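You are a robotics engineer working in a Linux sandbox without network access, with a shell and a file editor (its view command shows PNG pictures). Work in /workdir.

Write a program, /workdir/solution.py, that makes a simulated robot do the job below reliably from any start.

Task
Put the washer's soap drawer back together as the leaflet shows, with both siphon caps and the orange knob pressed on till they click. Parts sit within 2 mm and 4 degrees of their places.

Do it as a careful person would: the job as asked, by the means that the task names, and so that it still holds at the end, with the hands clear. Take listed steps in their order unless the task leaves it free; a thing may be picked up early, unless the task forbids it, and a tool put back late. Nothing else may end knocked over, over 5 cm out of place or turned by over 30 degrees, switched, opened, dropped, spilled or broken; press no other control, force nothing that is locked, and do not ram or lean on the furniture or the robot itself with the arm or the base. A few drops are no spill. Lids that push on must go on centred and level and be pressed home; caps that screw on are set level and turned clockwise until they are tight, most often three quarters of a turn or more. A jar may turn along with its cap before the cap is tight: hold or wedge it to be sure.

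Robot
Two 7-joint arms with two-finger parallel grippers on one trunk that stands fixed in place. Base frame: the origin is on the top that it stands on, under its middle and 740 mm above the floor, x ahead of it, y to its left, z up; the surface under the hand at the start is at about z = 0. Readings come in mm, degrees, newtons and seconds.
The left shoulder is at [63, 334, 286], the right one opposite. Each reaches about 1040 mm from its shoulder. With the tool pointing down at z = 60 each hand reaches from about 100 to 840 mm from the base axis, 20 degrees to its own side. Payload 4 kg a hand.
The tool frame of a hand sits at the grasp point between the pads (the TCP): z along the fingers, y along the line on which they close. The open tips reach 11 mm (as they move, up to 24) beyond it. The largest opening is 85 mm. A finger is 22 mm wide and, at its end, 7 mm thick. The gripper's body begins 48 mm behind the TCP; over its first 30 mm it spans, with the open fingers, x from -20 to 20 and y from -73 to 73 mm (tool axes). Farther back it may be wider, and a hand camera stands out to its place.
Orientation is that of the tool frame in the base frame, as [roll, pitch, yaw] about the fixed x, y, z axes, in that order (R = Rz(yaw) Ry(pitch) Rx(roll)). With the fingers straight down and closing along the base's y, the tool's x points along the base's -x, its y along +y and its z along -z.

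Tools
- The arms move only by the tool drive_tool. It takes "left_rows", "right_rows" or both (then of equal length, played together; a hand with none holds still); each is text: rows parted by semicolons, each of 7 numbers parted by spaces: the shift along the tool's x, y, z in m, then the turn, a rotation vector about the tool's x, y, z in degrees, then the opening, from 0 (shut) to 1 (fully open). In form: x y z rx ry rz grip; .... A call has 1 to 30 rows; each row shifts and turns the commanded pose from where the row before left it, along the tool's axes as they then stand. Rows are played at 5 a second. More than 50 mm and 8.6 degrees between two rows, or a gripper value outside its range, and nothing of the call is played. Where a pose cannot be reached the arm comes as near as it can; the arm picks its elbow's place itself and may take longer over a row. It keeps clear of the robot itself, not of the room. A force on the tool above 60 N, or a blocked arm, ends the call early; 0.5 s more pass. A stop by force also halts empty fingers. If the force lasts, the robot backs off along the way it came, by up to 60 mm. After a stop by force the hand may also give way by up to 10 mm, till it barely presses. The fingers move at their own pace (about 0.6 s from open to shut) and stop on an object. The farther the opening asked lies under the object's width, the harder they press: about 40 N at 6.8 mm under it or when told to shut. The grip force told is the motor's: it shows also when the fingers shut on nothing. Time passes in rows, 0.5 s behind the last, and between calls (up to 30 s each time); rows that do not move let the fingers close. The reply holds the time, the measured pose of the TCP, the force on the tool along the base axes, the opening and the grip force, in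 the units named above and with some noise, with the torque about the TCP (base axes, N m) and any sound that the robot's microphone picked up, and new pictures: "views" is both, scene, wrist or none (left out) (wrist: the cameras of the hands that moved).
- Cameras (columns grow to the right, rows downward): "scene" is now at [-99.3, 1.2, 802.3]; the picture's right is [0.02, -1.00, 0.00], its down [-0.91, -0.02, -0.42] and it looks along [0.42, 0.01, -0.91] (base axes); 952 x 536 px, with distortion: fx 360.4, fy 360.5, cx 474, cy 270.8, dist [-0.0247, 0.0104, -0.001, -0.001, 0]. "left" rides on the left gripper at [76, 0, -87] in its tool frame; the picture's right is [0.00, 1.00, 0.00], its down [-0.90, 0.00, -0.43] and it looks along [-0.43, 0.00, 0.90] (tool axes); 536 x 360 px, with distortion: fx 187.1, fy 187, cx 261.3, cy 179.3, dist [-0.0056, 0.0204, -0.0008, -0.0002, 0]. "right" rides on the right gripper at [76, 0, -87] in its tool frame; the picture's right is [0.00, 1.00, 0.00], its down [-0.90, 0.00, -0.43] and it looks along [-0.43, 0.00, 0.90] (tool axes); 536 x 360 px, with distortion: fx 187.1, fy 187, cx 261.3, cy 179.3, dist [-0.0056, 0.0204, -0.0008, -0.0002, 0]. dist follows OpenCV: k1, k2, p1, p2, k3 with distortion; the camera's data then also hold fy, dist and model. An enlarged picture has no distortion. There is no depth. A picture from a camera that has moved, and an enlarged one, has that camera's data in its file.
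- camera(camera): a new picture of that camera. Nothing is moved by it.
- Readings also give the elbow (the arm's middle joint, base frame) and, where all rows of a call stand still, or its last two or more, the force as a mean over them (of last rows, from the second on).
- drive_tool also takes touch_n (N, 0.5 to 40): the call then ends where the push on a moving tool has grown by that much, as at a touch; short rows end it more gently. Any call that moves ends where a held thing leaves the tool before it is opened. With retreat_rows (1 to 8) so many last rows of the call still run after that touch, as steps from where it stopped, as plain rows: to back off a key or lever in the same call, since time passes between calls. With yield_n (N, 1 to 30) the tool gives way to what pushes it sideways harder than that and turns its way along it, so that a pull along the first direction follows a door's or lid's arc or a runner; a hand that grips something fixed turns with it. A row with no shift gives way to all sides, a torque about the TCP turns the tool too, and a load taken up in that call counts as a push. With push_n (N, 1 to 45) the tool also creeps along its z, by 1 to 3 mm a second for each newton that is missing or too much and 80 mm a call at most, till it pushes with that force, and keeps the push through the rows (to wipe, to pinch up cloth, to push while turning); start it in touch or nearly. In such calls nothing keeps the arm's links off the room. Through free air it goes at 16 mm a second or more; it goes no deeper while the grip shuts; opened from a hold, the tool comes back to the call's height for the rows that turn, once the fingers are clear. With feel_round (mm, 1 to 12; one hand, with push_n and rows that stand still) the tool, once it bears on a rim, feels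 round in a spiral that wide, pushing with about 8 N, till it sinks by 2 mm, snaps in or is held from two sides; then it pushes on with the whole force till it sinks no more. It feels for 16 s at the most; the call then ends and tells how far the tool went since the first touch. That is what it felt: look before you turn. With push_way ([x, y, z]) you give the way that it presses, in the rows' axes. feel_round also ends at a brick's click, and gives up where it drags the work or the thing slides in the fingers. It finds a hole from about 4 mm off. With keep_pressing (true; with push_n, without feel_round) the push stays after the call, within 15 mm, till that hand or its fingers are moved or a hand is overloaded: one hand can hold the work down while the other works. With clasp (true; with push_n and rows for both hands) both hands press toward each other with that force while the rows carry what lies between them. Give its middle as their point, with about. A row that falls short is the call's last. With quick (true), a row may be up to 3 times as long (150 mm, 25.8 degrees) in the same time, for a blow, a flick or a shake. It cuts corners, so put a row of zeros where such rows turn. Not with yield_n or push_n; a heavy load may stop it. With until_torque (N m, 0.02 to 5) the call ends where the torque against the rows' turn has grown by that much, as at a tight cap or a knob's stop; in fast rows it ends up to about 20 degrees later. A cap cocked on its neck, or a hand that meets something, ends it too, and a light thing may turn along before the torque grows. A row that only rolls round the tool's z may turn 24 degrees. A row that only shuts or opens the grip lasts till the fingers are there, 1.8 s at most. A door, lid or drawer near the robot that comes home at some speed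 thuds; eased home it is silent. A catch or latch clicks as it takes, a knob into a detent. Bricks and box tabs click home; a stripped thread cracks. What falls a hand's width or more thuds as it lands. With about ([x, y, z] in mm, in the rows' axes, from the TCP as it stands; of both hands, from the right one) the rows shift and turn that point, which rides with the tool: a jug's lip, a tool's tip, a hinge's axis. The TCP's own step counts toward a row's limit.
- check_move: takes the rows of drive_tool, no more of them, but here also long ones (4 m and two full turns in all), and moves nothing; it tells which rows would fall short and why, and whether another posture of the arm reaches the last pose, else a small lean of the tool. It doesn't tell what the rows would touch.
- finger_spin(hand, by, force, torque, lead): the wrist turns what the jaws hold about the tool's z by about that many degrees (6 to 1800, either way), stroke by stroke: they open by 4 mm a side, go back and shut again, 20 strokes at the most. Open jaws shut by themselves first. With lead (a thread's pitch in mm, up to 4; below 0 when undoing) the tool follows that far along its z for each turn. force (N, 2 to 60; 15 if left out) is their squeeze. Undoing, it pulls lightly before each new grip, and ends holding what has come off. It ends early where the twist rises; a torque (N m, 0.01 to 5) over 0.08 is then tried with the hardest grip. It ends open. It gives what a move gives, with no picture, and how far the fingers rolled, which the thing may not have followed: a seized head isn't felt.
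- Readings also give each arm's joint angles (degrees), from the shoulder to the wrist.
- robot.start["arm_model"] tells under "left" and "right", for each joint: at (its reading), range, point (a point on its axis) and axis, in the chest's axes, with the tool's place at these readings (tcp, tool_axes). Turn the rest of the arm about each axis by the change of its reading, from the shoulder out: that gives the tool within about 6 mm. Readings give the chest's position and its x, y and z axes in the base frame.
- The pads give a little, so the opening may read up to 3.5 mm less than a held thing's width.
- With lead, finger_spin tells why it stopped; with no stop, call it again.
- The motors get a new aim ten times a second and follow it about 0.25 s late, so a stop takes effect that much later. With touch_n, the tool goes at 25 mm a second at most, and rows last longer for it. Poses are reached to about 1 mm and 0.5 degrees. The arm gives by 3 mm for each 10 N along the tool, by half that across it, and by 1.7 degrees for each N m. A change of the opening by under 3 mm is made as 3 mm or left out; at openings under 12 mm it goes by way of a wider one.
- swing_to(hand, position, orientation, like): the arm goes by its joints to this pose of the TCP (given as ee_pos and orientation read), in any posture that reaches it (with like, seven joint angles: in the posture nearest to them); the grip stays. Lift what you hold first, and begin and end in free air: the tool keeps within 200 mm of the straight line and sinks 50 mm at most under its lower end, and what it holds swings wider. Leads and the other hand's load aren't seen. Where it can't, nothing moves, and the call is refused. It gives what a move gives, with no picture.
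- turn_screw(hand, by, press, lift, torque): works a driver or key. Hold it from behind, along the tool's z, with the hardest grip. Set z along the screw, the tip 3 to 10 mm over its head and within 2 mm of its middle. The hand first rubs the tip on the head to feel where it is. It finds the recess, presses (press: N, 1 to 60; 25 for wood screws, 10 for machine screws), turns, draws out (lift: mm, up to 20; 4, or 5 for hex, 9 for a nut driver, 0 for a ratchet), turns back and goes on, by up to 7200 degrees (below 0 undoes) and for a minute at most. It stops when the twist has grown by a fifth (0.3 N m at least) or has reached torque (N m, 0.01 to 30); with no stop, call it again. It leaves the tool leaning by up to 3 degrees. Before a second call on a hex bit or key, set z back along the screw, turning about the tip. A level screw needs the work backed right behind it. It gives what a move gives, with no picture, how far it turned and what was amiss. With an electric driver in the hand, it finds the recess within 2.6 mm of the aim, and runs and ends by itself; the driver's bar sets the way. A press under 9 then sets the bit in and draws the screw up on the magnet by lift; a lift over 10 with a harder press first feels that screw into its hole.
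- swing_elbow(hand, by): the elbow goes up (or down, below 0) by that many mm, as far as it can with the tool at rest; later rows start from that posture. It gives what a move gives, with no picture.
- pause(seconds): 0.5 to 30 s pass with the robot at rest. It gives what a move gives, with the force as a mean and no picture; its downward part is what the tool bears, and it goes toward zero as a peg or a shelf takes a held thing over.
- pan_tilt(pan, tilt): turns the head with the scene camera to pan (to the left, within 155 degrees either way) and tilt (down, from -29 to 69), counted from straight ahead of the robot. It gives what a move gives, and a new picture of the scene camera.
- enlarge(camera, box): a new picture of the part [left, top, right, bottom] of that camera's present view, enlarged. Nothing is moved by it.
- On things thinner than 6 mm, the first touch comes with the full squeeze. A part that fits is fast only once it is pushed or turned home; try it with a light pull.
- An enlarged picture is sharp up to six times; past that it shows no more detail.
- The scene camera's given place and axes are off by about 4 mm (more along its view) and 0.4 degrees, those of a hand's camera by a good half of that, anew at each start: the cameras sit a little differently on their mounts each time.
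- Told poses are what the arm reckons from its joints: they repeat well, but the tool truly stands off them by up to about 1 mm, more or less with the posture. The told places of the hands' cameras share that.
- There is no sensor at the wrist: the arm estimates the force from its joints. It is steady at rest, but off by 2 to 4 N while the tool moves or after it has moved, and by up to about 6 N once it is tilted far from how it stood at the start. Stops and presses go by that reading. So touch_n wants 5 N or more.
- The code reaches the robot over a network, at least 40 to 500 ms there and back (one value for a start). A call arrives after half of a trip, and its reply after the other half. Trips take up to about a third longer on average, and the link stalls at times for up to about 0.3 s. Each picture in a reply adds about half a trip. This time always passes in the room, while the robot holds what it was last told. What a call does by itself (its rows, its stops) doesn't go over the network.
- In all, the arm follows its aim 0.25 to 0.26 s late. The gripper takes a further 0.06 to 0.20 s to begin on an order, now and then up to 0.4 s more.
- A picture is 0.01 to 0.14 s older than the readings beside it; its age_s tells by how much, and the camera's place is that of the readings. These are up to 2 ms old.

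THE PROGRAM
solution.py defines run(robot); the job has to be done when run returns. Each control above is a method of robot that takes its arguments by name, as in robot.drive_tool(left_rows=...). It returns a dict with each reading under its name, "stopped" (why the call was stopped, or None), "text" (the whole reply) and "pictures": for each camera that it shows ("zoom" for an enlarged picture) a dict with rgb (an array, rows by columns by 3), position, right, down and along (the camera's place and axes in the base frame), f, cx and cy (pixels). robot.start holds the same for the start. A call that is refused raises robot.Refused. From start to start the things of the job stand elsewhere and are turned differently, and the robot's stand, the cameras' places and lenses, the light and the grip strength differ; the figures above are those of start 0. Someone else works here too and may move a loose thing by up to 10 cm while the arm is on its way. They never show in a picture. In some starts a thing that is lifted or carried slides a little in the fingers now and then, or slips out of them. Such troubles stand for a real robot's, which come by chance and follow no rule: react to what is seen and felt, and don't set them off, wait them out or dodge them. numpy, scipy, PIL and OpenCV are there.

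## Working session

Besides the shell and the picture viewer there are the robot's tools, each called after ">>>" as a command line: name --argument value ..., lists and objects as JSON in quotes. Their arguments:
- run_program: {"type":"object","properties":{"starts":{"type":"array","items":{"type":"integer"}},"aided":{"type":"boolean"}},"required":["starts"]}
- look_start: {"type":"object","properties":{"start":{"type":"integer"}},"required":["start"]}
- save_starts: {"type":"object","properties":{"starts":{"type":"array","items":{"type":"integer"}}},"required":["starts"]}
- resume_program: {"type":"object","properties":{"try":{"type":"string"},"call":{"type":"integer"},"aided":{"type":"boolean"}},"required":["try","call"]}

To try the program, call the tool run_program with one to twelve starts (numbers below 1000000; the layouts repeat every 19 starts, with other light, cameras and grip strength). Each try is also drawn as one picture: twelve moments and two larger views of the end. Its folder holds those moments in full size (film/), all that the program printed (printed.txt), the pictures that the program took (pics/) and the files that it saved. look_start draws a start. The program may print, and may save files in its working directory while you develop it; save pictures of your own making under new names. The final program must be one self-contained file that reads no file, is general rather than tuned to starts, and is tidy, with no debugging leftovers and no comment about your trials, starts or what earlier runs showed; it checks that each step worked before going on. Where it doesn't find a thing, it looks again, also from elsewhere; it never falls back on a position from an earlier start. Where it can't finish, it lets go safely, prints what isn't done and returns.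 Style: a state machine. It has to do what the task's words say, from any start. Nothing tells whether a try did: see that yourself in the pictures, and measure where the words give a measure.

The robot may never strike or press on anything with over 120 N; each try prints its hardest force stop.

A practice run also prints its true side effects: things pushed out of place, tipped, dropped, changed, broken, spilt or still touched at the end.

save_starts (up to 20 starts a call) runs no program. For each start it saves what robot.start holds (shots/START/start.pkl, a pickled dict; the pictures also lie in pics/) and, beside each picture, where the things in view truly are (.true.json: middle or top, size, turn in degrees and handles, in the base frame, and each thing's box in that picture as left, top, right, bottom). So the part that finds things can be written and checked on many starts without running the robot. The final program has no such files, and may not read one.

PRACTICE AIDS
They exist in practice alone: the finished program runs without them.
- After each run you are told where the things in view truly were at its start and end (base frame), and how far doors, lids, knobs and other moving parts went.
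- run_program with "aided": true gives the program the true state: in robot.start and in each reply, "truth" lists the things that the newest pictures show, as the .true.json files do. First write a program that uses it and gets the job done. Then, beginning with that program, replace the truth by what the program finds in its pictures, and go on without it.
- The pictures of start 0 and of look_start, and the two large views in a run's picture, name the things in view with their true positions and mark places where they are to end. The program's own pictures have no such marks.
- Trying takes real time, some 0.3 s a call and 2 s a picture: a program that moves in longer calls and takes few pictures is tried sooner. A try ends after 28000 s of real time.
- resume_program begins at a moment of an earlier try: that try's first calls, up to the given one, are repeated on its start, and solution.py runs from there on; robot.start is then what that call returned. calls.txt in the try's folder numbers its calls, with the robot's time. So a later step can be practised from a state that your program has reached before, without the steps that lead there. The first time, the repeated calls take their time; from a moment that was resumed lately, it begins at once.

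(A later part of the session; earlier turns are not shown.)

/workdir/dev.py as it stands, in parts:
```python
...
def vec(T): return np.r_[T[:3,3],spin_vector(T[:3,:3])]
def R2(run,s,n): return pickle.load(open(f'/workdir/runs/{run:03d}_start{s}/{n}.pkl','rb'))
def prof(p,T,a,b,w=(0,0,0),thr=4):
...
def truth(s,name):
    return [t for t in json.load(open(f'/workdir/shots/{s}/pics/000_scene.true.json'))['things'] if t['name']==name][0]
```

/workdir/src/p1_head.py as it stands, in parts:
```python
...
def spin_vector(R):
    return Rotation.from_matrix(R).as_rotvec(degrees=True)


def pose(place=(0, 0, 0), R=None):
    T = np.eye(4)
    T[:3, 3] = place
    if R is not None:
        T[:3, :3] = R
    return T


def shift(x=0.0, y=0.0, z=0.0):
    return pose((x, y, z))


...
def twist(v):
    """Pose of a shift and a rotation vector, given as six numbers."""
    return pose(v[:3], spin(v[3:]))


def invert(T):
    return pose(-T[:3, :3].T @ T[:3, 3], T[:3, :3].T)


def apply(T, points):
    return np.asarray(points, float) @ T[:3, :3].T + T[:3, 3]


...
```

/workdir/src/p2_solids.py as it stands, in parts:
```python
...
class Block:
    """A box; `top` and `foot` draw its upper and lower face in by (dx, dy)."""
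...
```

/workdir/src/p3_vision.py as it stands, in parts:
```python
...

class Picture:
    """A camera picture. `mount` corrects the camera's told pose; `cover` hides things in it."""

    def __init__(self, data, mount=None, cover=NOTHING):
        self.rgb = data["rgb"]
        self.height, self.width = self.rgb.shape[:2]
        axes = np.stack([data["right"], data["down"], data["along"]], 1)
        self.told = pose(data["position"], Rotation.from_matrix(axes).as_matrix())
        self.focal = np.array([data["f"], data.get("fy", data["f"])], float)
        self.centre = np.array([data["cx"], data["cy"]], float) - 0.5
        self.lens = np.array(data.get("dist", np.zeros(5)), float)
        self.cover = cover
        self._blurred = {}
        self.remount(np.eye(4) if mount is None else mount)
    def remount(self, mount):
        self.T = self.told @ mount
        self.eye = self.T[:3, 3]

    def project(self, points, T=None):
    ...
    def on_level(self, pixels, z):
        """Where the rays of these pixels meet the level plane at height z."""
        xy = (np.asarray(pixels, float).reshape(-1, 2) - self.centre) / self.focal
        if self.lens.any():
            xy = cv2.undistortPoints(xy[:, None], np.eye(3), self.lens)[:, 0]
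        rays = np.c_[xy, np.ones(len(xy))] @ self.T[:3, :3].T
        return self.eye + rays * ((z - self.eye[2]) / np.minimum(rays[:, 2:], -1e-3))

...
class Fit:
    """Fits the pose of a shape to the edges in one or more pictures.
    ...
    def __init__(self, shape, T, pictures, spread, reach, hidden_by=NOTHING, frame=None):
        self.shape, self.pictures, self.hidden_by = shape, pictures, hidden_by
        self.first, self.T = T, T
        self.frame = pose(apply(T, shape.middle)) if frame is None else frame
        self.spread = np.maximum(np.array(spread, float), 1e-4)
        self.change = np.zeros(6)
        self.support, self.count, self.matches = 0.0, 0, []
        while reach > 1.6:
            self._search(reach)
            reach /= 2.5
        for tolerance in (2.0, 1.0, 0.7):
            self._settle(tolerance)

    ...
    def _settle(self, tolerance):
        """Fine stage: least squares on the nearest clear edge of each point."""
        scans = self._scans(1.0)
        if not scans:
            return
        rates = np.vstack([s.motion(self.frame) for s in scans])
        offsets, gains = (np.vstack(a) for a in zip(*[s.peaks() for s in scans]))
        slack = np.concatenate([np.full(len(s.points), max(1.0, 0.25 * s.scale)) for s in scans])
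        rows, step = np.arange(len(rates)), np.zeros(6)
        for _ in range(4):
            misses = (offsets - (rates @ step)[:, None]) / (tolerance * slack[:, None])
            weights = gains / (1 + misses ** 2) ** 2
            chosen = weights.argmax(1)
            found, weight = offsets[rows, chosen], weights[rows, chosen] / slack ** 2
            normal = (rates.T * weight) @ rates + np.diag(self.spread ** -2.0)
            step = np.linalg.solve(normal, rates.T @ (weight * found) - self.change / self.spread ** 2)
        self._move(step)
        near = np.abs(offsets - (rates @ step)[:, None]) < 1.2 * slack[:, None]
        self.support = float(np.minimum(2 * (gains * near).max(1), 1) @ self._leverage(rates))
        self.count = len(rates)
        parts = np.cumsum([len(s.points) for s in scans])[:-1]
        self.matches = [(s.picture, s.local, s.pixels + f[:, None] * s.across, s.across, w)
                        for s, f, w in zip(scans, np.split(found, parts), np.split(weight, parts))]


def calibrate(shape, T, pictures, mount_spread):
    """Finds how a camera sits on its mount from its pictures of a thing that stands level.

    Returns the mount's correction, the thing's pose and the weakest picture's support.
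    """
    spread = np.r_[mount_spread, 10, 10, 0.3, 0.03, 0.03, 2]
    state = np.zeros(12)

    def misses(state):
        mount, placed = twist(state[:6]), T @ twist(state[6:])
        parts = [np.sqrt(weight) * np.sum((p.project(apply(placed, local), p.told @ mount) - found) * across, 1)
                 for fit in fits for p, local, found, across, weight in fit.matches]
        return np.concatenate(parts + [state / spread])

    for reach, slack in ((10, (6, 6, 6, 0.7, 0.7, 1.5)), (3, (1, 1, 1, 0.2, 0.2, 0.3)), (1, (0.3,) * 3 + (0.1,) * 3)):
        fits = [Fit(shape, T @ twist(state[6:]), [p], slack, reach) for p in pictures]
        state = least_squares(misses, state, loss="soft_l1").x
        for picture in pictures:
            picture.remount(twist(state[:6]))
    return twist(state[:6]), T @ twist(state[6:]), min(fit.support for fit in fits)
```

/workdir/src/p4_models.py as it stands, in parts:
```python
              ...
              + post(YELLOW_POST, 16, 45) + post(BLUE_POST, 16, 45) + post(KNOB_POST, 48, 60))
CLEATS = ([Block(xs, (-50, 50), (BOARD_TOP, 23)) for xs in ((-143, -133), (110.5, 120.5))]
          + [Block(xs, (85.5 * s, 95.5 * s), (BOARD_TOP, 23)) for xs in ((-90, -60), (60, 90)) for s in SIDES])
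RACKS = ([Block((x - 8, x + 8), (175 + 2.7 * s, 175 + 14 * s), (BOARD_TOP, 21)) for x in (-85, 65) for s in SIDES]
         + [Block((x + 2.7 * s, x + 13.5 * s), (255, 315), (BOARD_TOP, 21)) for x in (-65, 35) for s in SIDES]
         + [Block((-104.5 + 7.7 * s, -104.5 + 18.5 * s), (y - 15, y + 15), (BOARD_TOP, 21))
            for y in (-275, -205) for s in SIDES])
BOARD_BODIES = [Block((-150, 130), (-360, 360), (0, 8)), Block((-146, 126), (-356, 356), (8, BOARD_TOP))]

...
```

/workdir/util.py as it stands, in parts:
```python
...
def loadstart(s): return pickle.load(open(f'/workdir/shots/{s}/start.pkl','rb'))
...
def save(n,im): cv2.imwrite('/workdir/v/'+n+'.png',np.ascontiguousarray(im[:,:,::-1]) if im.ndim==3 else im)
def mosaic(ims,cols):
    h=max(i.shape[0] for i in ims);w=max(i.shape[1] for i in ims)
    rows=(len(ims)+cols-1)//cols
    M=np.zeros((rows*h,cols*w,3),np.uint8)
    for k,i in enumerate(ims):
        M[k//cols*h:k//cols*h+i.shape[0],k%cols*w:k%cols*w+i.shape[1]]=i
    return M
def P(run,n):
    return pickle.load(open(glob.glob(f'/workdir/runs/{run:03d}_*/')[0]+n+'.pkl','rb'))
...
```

View /workdir/v/a.png

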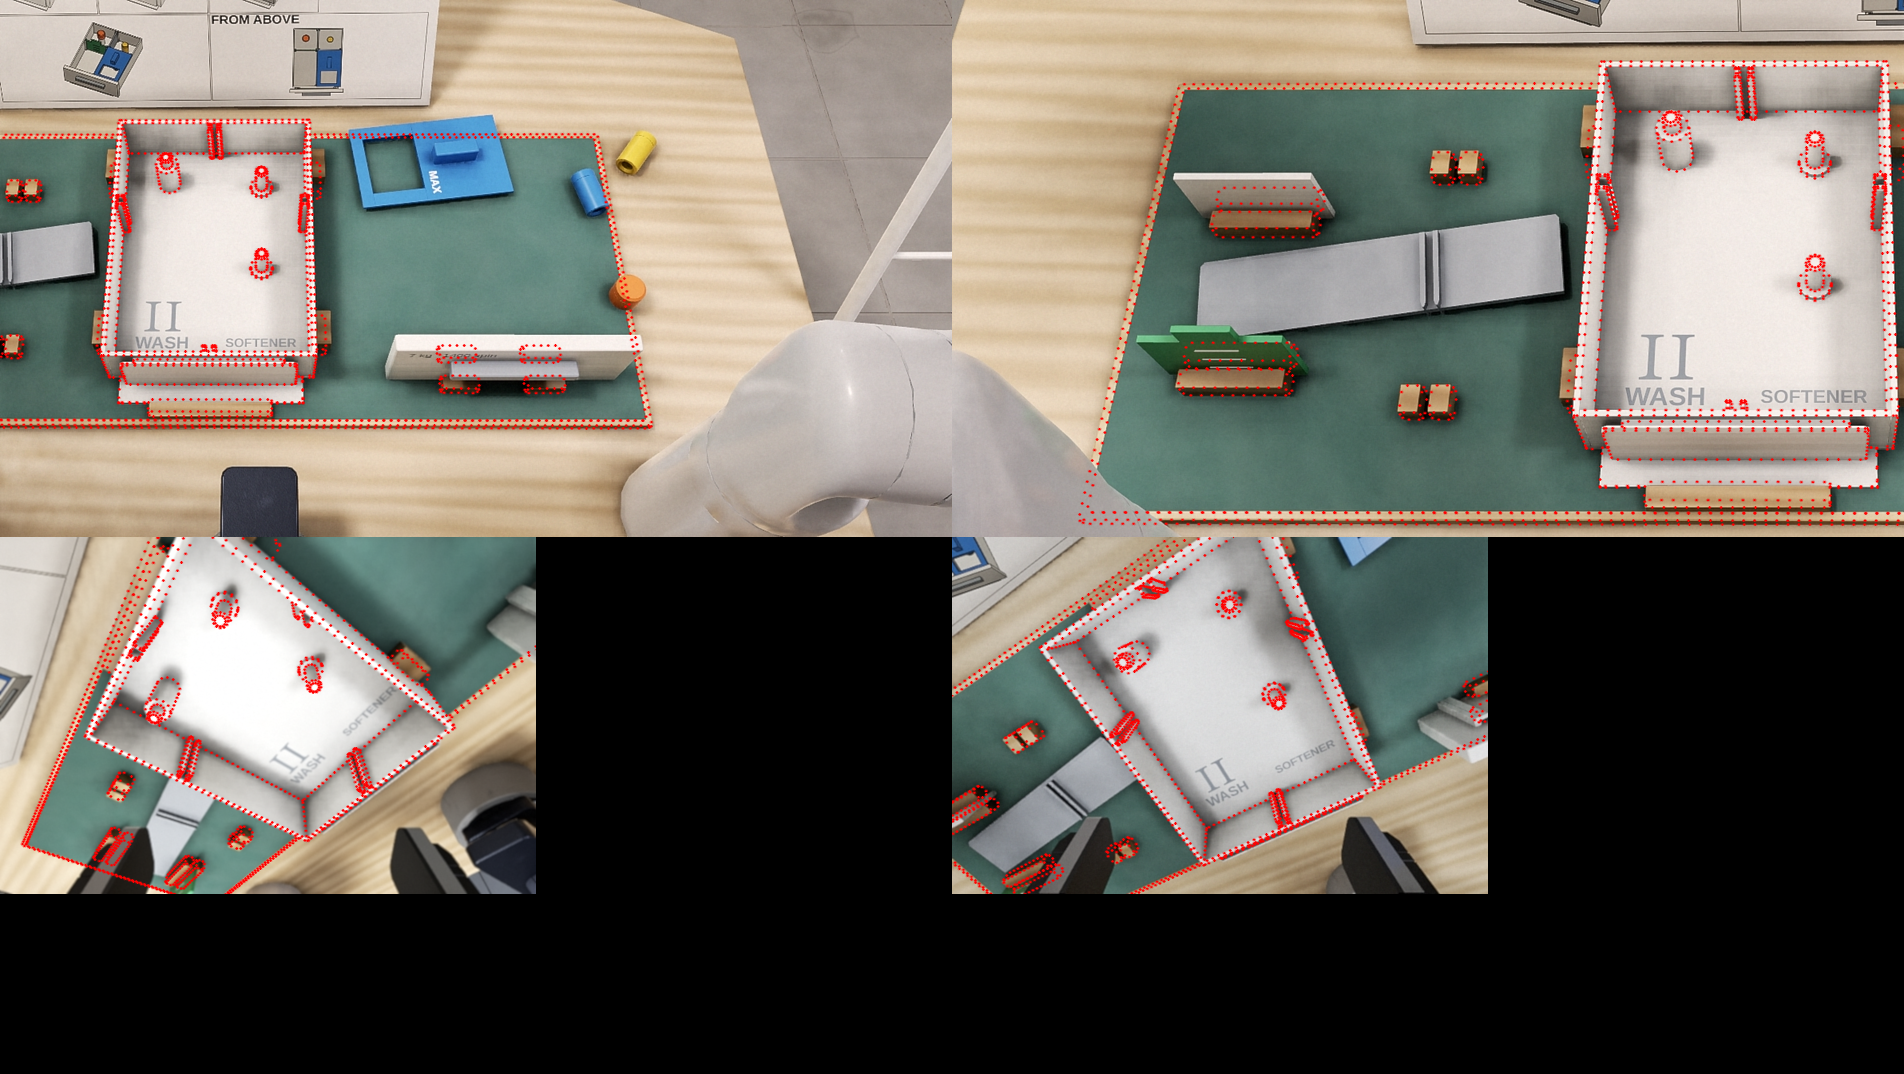

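```bash
cd /workdir; cat > m9.py <<'EOF'
from dev import *
for s in (3,8):
    c=np.array(truth(s,'green work board')['centre']);T0=shift(c[0]+10,c[1],0)
    ps=[Picture(R2(7,s,n)) for n in('s_r','s_l')]
    T=Fit(STATION,T0,ps,(5,5,6,.4,.4,.5),10).T
    r,l=ps
    print('side cleat x',prof(r,T,(-130,-93,23),(130,-93,23),thr=14));print('y',prof(r,T,(75,-110,23),(75,-80,23),thr=8))
    print('front cleat',prof(l,T,(-155,0,23),(-125,0,23),(0,10,0),thr=8),'|',prof(l,T,(-138,-70,23),(-138,70,23),thr=12))
    print('board x',prof(l,T,(110,200,9),(145,200,9),(0,10,0)),'|',prof(l,T,(-160,200,9),(-135,200,9),(0,10,0)))
    print('board y',prof(l,T,(90,340,9),(90,375,9),(10,0,0)),'|',prof(r,T,(-130,-375,9),(-130,-340,9),(5,0,0)))
s=0
c=np.array(truth(s,'green work board')['centre']);T0=shift(c[0]+10,c[1],0)
ps=[Picture(R2(7,s,n)) for n in('s_r','s_l')];r,l=ps
T=Fit(STATION,T0,ps,(5,5,6,.4,.4,.5),10).T
print('front rack',prof(r,T,(-135,-270,21),(-75,-270,21),(0,5,0),thr=8),'|',prof(r,T,(-117,-300,21),(-117,-180,21),(2,0,0),thr=10))
M,Ts=pickle.load(open('v/tubviews.pkl','rb'))
p=Picture(P(5,'tub_rear'),M);T=Ts[(5,'tub_rear')]
print('rear cleat',prof(p,T,(115,0,23),(140,0,23),(0,10,0)),'|',prof(p,T,(121.5,-70,23),(121.5,70,23),thr=6))
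# leaflet
for s in range(19):
    t=truth(s,'soap drawer leaflet');c=np.array(truth(s,'green work board')['centre'])
    print(s,c[:2],np.array(t['centre'])-c*[1,1,0],t['yaw'],end=' | ')
s=3
p=Picture(R2(7,s,'s'));save('a',mosaic([cv2.resize(p.rgb[30:330,280:680],None,fx=2,fy=2,interpolation=cv2.INTER_CUBIC),R2(7,s,'s_all')['rgb']],2))
EOF
python3 m9.py
```

```text
side cleat x -85.3(+41) -55.4(-50) 74.9(+36) 104.6(-15) 116.5(+72) 118.1(-22) 120.1(-18)
y -99.9(+11) -87.9(+115) -86.0(-12) -84.2(-16) -81.0(-40)
front cleat -154.4(+72) -153.3(+12) -149.4(-66) -148.0(-11) -147.0(+89) -146.1(-19) -135.4(-18) -134.6(+32) | -51.1(-13) -50.0(+77) 49.3(-83)
board x 123.9(-13) 125.1(+67) 126.4(-14) 127.4(+4) 129.3(-23) 132.2(+5) 137.5(+5) | -159.2(+190) -157.0(-4) -154.6(-12) -152.5(-58) -151.7(+6) -150.6(+53) -148.5(-4) -147.1(-4) -146.4(+11) -145.4(-68) -144.5(+13)
board y 354.6(-7) 355.7(+57) 356.7(-9) 359.9(-20) 361.3(+6) 363.6(+4) 365.2(+4) | -361.3(-8) -359.8(+23) -357.2(+9) -355.8(-73) -354.3(+8)
side cleat x -85.3(+75) -83.8(-15) -55.3(-56) 75.2(+47) 104.7(-14) 115.7(+59) 119.9(-29)
y -100.3(+11) -99.3(-10) -92.2(-14) -90.5(+125) -88.9(-13) -87.0(-22) -80.8(-36)
front cleat -150.3(-62) -149.5(+9) -147.6(+70) -146.6(-13) -135.3(+15) | -49.4(+89) -48.6(-12) 49.7(-93)
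board x 124.3(-8) 125.5(+64) 127.1(-7) 128.2(+5) 129.6(-19) 132.8(+5) | -156.5(-7) -155.0(-16) -153.1(-37) -152.3(+11) -151.6(-8) -150.6(+65) -148.5(-5) -146.4(+6) -145.5(-63) -144.5(+7)
board y 354.7(-8) 355.8(+64) 356.8(-12) 359.8(-23) 361.1(+7) 363.1(+5) | -360.8(-5) -359.4(+13) -358.1(-4) -357.0(+13) -355.5(-74) -354.1(+12)
front rack -127.6(-30) -123.1(+105) -121.4(-21) -118.6(-10) -114.8(+18) -113.2(-76) -111.7(+20) -102.9(-28) -100.8(+8) -99.8(-8) -98.2(+107) -96.6(-33) -89.8(+15) -88.2(-59) -86.8(+18) | -291.8(-13) -290.4(+72) -289.1(-17) -262.0(+21) -260.7(-85) -259.2(+19) -221.7(-12) -220.2(+61) -219.0(-16) -190.5(-71) -189.4(+12)
rear cleat 115.5(-4) 117.9(+6) 118.8(-69) 119.7(+6) 122.9(+7) 123.7(-23) 124.5(+15) 125.6(-18) 126.5(+20) 127.2(-5) 138.3(+4) | -50.8(-12) -49.8(+67) -48.9(-17) 49.6(-45)
0 [320.  90.] [264.  11. 133.] -91.0 | 1 [320.  40.] [261.  14. 133.] -92.0 | 2 [320. -10.] [270.   5. 133.] -89.0 | 3 [270.  40.] [270.   6. 133.] -90.0 | 4 [320.  90.] [270.   0. 133.] -90.0 | 5 [320.  90.] [264. -34. 133.] -93.0 | 6 [320.  90.] [270.   0. 133.] -90.0 | 7 [320.  40.] [262. -14. 133.] -91.0 | 8 [320. -10.] [259. -16. 133.] -91.0 | 9 [320.  90.] [273.   0. 133.] -90.0 | 10 [270.  40.] [264.  14. 133.] -88.0 | 11 [320.  40.] [260. -10. 133.] -90.0 | 12 [320. -60.] [270.  -4. 133.] -91.0 | 13 [270. -10.] [270.   0. 133.] -90.0 | 14 [320.  40.] [256.  65. 133.] -89.0 | 15 [270.  40.] [265.  14. 133.] -91.0 | 16 [320. -10.] [261. -40. 133.] -91.0 | 17 [320.  90.] [263.   1. 133.] -89.0 | 18 [270.  90.] [271. -23. 133.] -92.0 | 
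```

View /workdir/v/a.png

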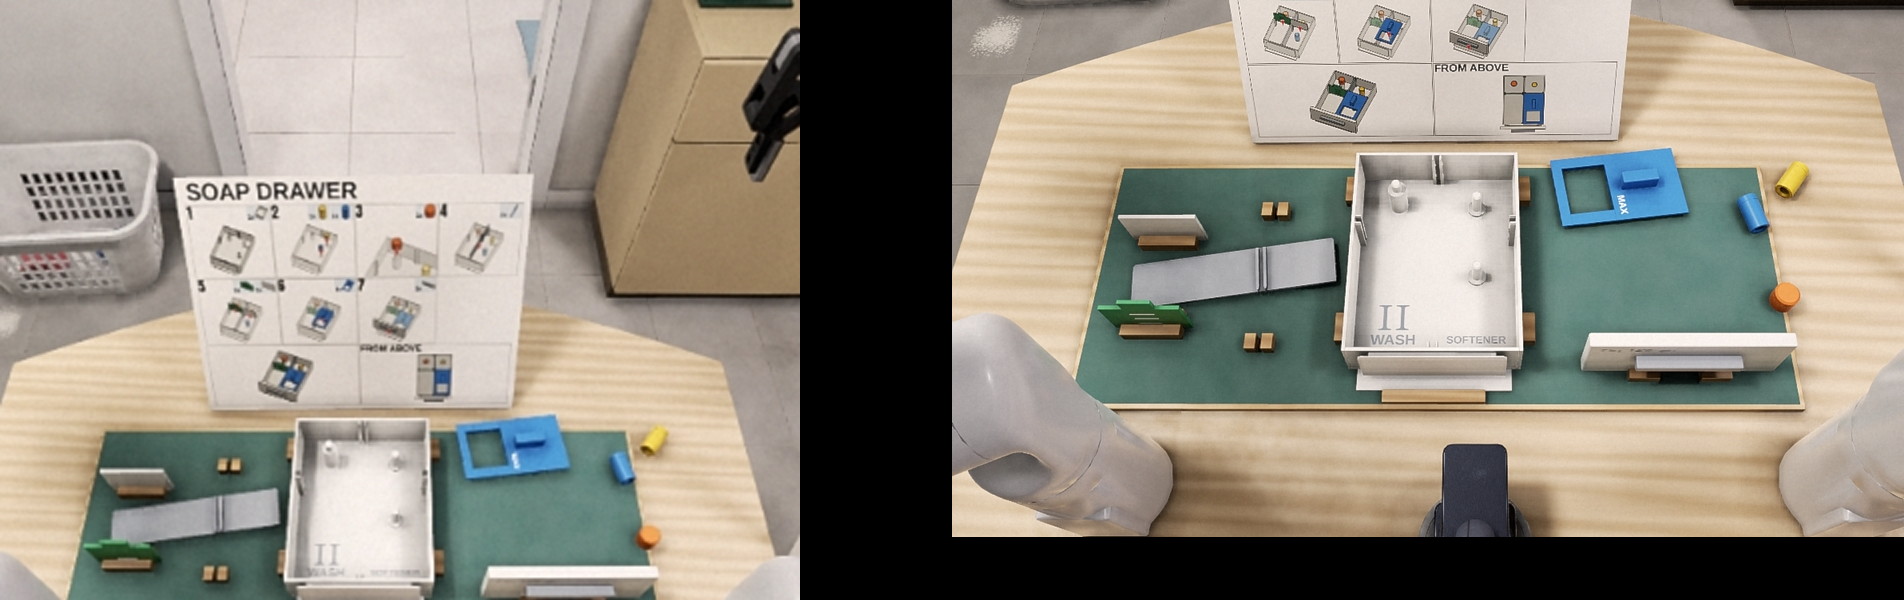

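```bash
cd /workdir; python3 - <<'EOF'
s=open('src/p4_models.py').read()
s=s.replace("((-143, -133), (110.5, 120.5))","((-147, -133), (111, 125))").replace("(85.5 * s, 95.5 * s)","(86 * s, 100 * s)").replace("((-90, -60), (60, 90))","((-85, -55), (75, 105))")
s=s.replace("(-104.5 + 7.7 * s, -104.5 + 18.5 * s)","(-105.5 + 7.5 * s, -105.5 + 17.5 * s)")
s=s.replace("Block((-146, 126), (-356, 356)","Block((-145.7, 125.7), (-355.7, 355.7)")
open('src/p4_models.py','w').write(s)
EOF
cat > m10.py <<'EOF'
from dev import *
d=loadstart(3);m=d['arm_model']['right'];print({k:np.array(v) for k,v in m.items()})
p=Picture(R2(7,3,'s'))
for u in((208,409),(512,409)):print(p.on_level(np.array(u)/2+[280,30],0))
for u in((174,177),(533,174)):print(p.on_level(np.array(u)/2+[280,30],263))
# colours
for s in (0,3,5,7,8,9,10,12,13,14,17,18):
    c=np.array(truth(s,'green work board')['centre']);T0=shift(c[0]+10,c[1],0)
    p=Picture(R2(7,s,'s_all'))
    def col(X,r=2):
        u=np.rint(p.project(np.array(X,float))).astype(int);return np.median(p.rgb[u[1]-r:u[1]+r+1,u[0]-r:u[0]+r+1].reshape(-1,3),0)
    w=col(apply(T0,(0,10,12)),8)
    out=[]
    def hsv(c): 
        h=cv2.cvtColor((c/w).astype(np.float32)[None,None],cv2.COLOR_RGB2HSV)[0,0];return '%3d %.2f %.2f'%tuple(h)
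    for n in('blue siphon cap','yellow siphon cap','orange release knob','green liquid gate','long grey divider','short white divider','white drawer front'):
        out.append(hsv(col(truth(s,n)['centre'],1)))
    out+= [hsv(col(apply(T0,X),1)) for X in((100,230,9),(-140,0,23),(200,330,0))]
    print(s,w,' | '.join(out))
EOF
python3 m10.py
```

```text
{'at': array([ -1.83,  21.3 , -37.73,  94.04,  13.7 ,  69.4 , 141.11]), 'range': array([[-175.,  175.],
       [-126.,  126.],
       [-175.,  175.],
       [   2.,  145.],
       [-175.,  175.],
       [-117.,  117.],
       [-175.,  175.]]), 'point': array([[  60. , -330. , -128.3],
       [  59.8, -335.4,    0. ],
       [ 136. , -344.2,  196. ],
       [ 208.9, -341.5,  393.5],
       [ 357.3, -213.9,  321.5],
       [ 434.4, -151.5,  284.2],
       [ 434.2, -151.3,  116.7]]), 'axis': array([[ 0.  ,  0.  ,  1.  ],
       [ 0.03,  1.  ,  0.  ],
       [-0.36,  0.01, -0.93],
       [-0.54,  0.81,  0.22],
       [-0.73, -0.59,  0.35],
       [-0.63,  0.78,  0.  ],
       [ 0.  , -0.  ,  1.  ]]), 'slides': array([False, False, False, False, False, False, False]), 'tcp': array([ 434.1, -151.3,  -25.3]), 'tool_axes': array([[-1.,  0.,  0.],
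       [ 0.,  1.,  0.],
       [-0.,  0., -1.]])}
[[447.08 252.19   0.  ]]
[[ 447.38 -175.48    0.  ]]
[[597.16 250.69 263.  ]]
[[ 602.78 -171.88  263.  ]]
0 [223. 209. 198.] 209 0.50 1.00 |  51 0.69 1.03 |  28 0.73 1.04 | 125 0.53 0.38 | 161 0.02 0.41 |  34 0.15 0.70 | 228 0.03 1.13 | 153 0.27 0.40 |  26 0.28 0.78 |  39 0.29 0.91
3 [242. 235. 230.] 212 0.77 0.57 |  52 0.57 1.00 |  23 0.85 0.60 |  95 0.29 0.34 | 209 0.05 0.77 |  32 0.15 0.51 | 219 0.08 0.71 | 163 0.30 0.46 |  34 0.37 0.80 |  36 0.18 0.92
5 [199. 208. 213.] 209 0.63 0.99 |  51 0.66 1.07 |  27 0.71 1.06 | 106 0.24 0.52 | 208 0.08 0.52 |  32 0.12 0.73 |   9 0.02 1.14 | 170 0.32 0.39 |  30 0.42 0.77 |  36 0.25 0.94
7 [247. 245. 241.] 216 0.55 0.41 |  48 0.80 0.74 |  22 0.87 0.48 | 136 0.53 0.38 | 206 0.06 0.78 | 150 0.02 0.62 | 211 0.08 0.69 | 162 0.31 0.46 |  34 0.43 0.74 |  39 0.18 0.96
8 [241. 235. 233.] 206 0.64 0.91 |  51 0.64 0.98 |  32 0.66 1.00 | 114 0.24 0.45 | 205 0.05 0.97 |  43 0.13 0.54 | 222 0.05 0.82 | 166 0.29 0.46 |  35 0.39 0.83 |  37 0.19 0.90
9 [236. 231. 225.] 209 0.71 0.86 |  51 0.63 1.00 |  25 0.70 0.87 | 127 0.48 0.41 | 168 0.03 0.70 | 204 0.01 0.76 | 331 0.01 0.94 | 158 0.32 0.47 |  33 0.47 0.73 |  41 0.17 0.97
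10 [211. 200. 190.] 208 0.44 1.03 |  52 0.65 1.01 |  27 0.76 0.95 |  94 0.70 0.17 | 128 0.04 0.37 |  33 0.22 0.43 |  16 0.07 0.38 | 153 0.27 0.37 |  37 0.42 0.82 |  36 0.29 0.86
12 [243. 230. 218.] 208 0.57 0.89 |  52 0.57 1.02 |  31 0.65 1.00 | 114 0.47 0.39 | 123 0.02 0.54 |  33 0.20 0.65 | 235 0.03 0.50 | 157 0.28 0.40 |  34 0.41 0.85 |  40 0.24 0.88
13 [255. 239. 228.] 212 0.67 0.71 |  52 0.63 0.99 |  24 0.72 0.91 | 120 0.43 0.41 | 143 0.02 0.49 |  31 0.11 0.64 |  15 0.06 0.71 | 156 0.27 0.39 |  35 0.40 0.84 |  39 0.26 0.88
14 [174. 178. 183.] 212 0.72 0.75 |  49 0.74 0.93 |  26 0.80 0.91 | 121 0.52 0.32 | 201 0.07 0.43 |  42 0.18 0.53 |  40 0.09 0.77 | 170 0.35 0.39 |  32 0.46 0.71 |  38 0.20 0.91
17 [223. 213. 206.] 213 0.83 0.39 |  50 0.70 0.99 |  21 0.88 0.48 | 122 0.49 0.40 | 231 0.02 0.75 |  34 0.06 0.73 | 213 0.04 0.86 | 152 0.00 0.96 |  31 0.52 0.72 |  44 0.17 1.09
18 [216. 196. 179.] 211 0.62 1.03 |  51 0.71 1.01 |  24 0.74 1.00 |  87 0.50 0.27 |  74 0.00 0.45 |  35 0.19 0.60 | 231 0.03 0.71 | 150 0.32 0.31 |  30 0.54 0.63 |  39 0.31 0.96
```

```bash
cd /workdir; python3 - <<'EOF'
s=open('src/p3_vision.py').read()
i=s.index('\n\ndef calibrate')
s=s[:i]+'''

def calibrate(shape, T, pictures):
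    """Finds how each camera sits on its mount, from pictures of a thing that stands level.

    Returns the cameras' mount corrections by name, and the thing's pose.
    """
    names = sorted({p.camera for p in pictures})
    spread = np.concatenate([(10, 10, 0.3, 0.03, 0.03, 2)] + [MOUNT_SPREAD * (2 if n == "scene" else 1) for n in names])

    def unpack(state):
        return {n: twist(v) for n, v in zip(names, state[6:].reshape(-1, 6))}, T @ twist(state[:6])

    def misses(state):
        mounts, placed = unpack(state)
        errors = [invert(placed) @ p.told @ mounts[p.camera] @ local for p, local in seen]
        return np.concatenate([np.r_[E[:3, 3], spin_vector(E[:3, :3])] / VIEW_SPREAD for E in errors] + [state / spread])

    state = np.zeros(len(spread))
    for reach, slack in ((12, (6, 6, 6, 0.7, 0.7, 1.0)), (3, (1.5, 1.5, 1.5, 0.3, 0.3, 0.3))):
        fits = [Fit(shape, unpack(state)[1], [p], slack, reach) for p in pictures]
        seen = [(p, invert(p.T) @ fit.T) for p, fit in zip(pictures, fits) if fit.support > 0.45]
        state = least_squares(misses, state, loss="soft_l1", f_scale=2).x
        for picture in pictures:
            picture.remount(unpack(state)[0][picture.camera])
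    return unpack(state)
'''
s=s.replace('''class Picture:
    """A camera picture. `mount` corrects the camera's told pose; `cover` hides things in it."""

    def __init__(self, data, mount=None, cover=NOTHING):
        self.rgb = data["rgb"]
''','''MOUNT_SPREAD = np.array([2, 2, 3.5, 0.2, 0.2, 0.2])
VIEW_SPREAD = np.array([0.5, 0.5, 0.5, 0.15, 0.15, 0.1])


class Picture:
    """A camera picture. `mount` corrects the camera's told pose; `cover` hides things in it."""

    def __init__(self, data, mount=None, cover=NOTHING, camera=None):
        self.camera, self.rgb = camera, data["rgb"]
''')
s=s.replace('''        parts = np.cumsum([len(s.points) for s in scans])[:-1]
        self.matches = [(s.picture, s.local, s.pixels + f[:, None] * s.across, s.across, w)
                        for s, f, w in zip(scans, np.split(found, parts), np.split(weight, parts))]
''','')
s=s.replace("self.support, self.count, self.matches = 0.0, 0, []","self.support, self.count = 0.0, 0")
open('src/p3_vision.py','w').write(s)
EOF
cat > m2.py <<'EOF'
from dev import *
for s in (0,3,5,7,8,9,10,12,13,14,17,18):
    c=np.array(truth(s,'green work board')['centre']);T0=shift(c[0]+10,c[1],0)
    t=time.time()
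    ps=[Picture(R2(7,s,h+str(i)),camera=h) for h in('left','right') for i in range(3)]+[Picture(R2(7,s,'s_all'),camera='scene')]
    M,T=calibrate(STATION,T0@shift(2,-2),ps)
    fs=[Fit(STATION,T,[p],(1,1,1,.1,.1,.2),1) for p in ps]
    per=[vec(invert(T)@f.T) for f in fs]
    print(s,vec(invert(T0)@T)[[0,1,2,5]],'%.2f'%min(f.support for f in fs),'%.1fs'%(time.time()-t),np.abs(per).max(0),vec(M['left']),vec(M['scene']))
EOF
python3 m2.py
```

```text
0 [ 0.17 -0.48  0.03 -0.12] 0.80 2.8s [1.22 0.39 0.2  0.05 0.07 0.09] [ 0.71 -0.22  2.87  0.01  0.13 -0.1 ] [ 1.99 -0.34 -1.47  0.29  0.12  0.38]
3 [0.13 0.05 0.01 0.12] 0.73 3.0s [0.47 0.23 0.34 0.09 0.05 0.06] [-1.53 -2.77  0.4   0.1  -0.04 -0.06] [ 0.12  0.9   1.24 -0.02 -0.47 -0.02]
5 [-0.03 -0.27  0.05  0.05] 0.78 2.9s [1.01 1.38 0.36 0.05 0.06 0.1 ] [ 2.62 -0.37 -4.02  0.18  0.11  0.06] [ 0.83  1.53 -5.84  0.1   0.11  0.11]
7 [-0.19 -0.97  0.08 -0.12] 0.74 2.9s [1.19 1.23 0.22 0.1  0.06 0.12] [ 0.86 -0.7  -1.95  0.11 -0.04  0.01] [-3.22  1.8   0.93 -0.11 -0.35  0.25]
8 [ 0.37 -0.13  0.02  0.06] 0.81 3.0s [1.35 0.86 0.15 0.05 0.07 0.06] [ 0.77 -0.31 -3.75  0.03 -0.12  0.03] [ -1.25  -0.01 -11.77  -0.03  -0.15   0.32]
9 [-0.05  0.82  0.05  0.06] 0.78 2.9s [1.22 0.41 0.28 0.11 0.05 0.04] [-0.42 -2.13  0.75  0.07 -0.07 -0.04] [-1.71  1.35  0.7  -0.12  0.04  0.2 ]
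10 [ 0.33 -0.06 -0.01 -0.06] 0.79 3.0s [0.45 0.63 0.35 0.08 0.04 0.08] [-1.34 -2.35  0.09  0.09 -0.01  0.04] [-0.38  1.27 -5.35  0.15  0.22 -0.21]
12 [-0.14  0.33  0.08  0.12] 0.79 3.0s [0.47 0.38 0.29 0.07 0.06 0.08] [ 1.88 -1.32  1.66 -0.07 -0.    0.07] [-0.94  1.05  4.36 -0.02 -0.   -0.21]
13 [ 0.21 -0.81 -0.03 -0.17] 0.79 2.9s [0.14 0.29 0.15 0.09 0.05 0.06] [ 1.87  0.18  0.66 -0.03 -0.15  0.04] [ 1.39  2.13  4.56  0.15 -0.2  -0.11]
14 [-0.84  0.   -0.13  0.07] 0.79 3.0s [0.81 1.04 0.22 0.07 0.05 0.07] [-0.18  1.5  -4.86 -0.09  0.13 -0.2 ] [ 1.43  3.36 -5.22 -0.04 -0.17  0.11]
17 [ 0.43  0.44  0.08 -0.02] 0.75 3.0s [0.37 0.81 0.3  0.1  0.06 0.1 ] [ 0.81 -1.85  0.29 -0.02 -0.02 -0.05] [-0.76  3.36  0.49 -0.15 -0.22  0.37]
18 [-0.02 -0.72 -0.05 -0.1 ] 0.78 3.1s [0.62 1.45 0.21 0.06 0.07 0.09] [ 0.54 -1.06 -4.14  0.01 -0.15  0.02] [ 0.28  1.9   2.08 -0.04  0.16 -0.05]
```

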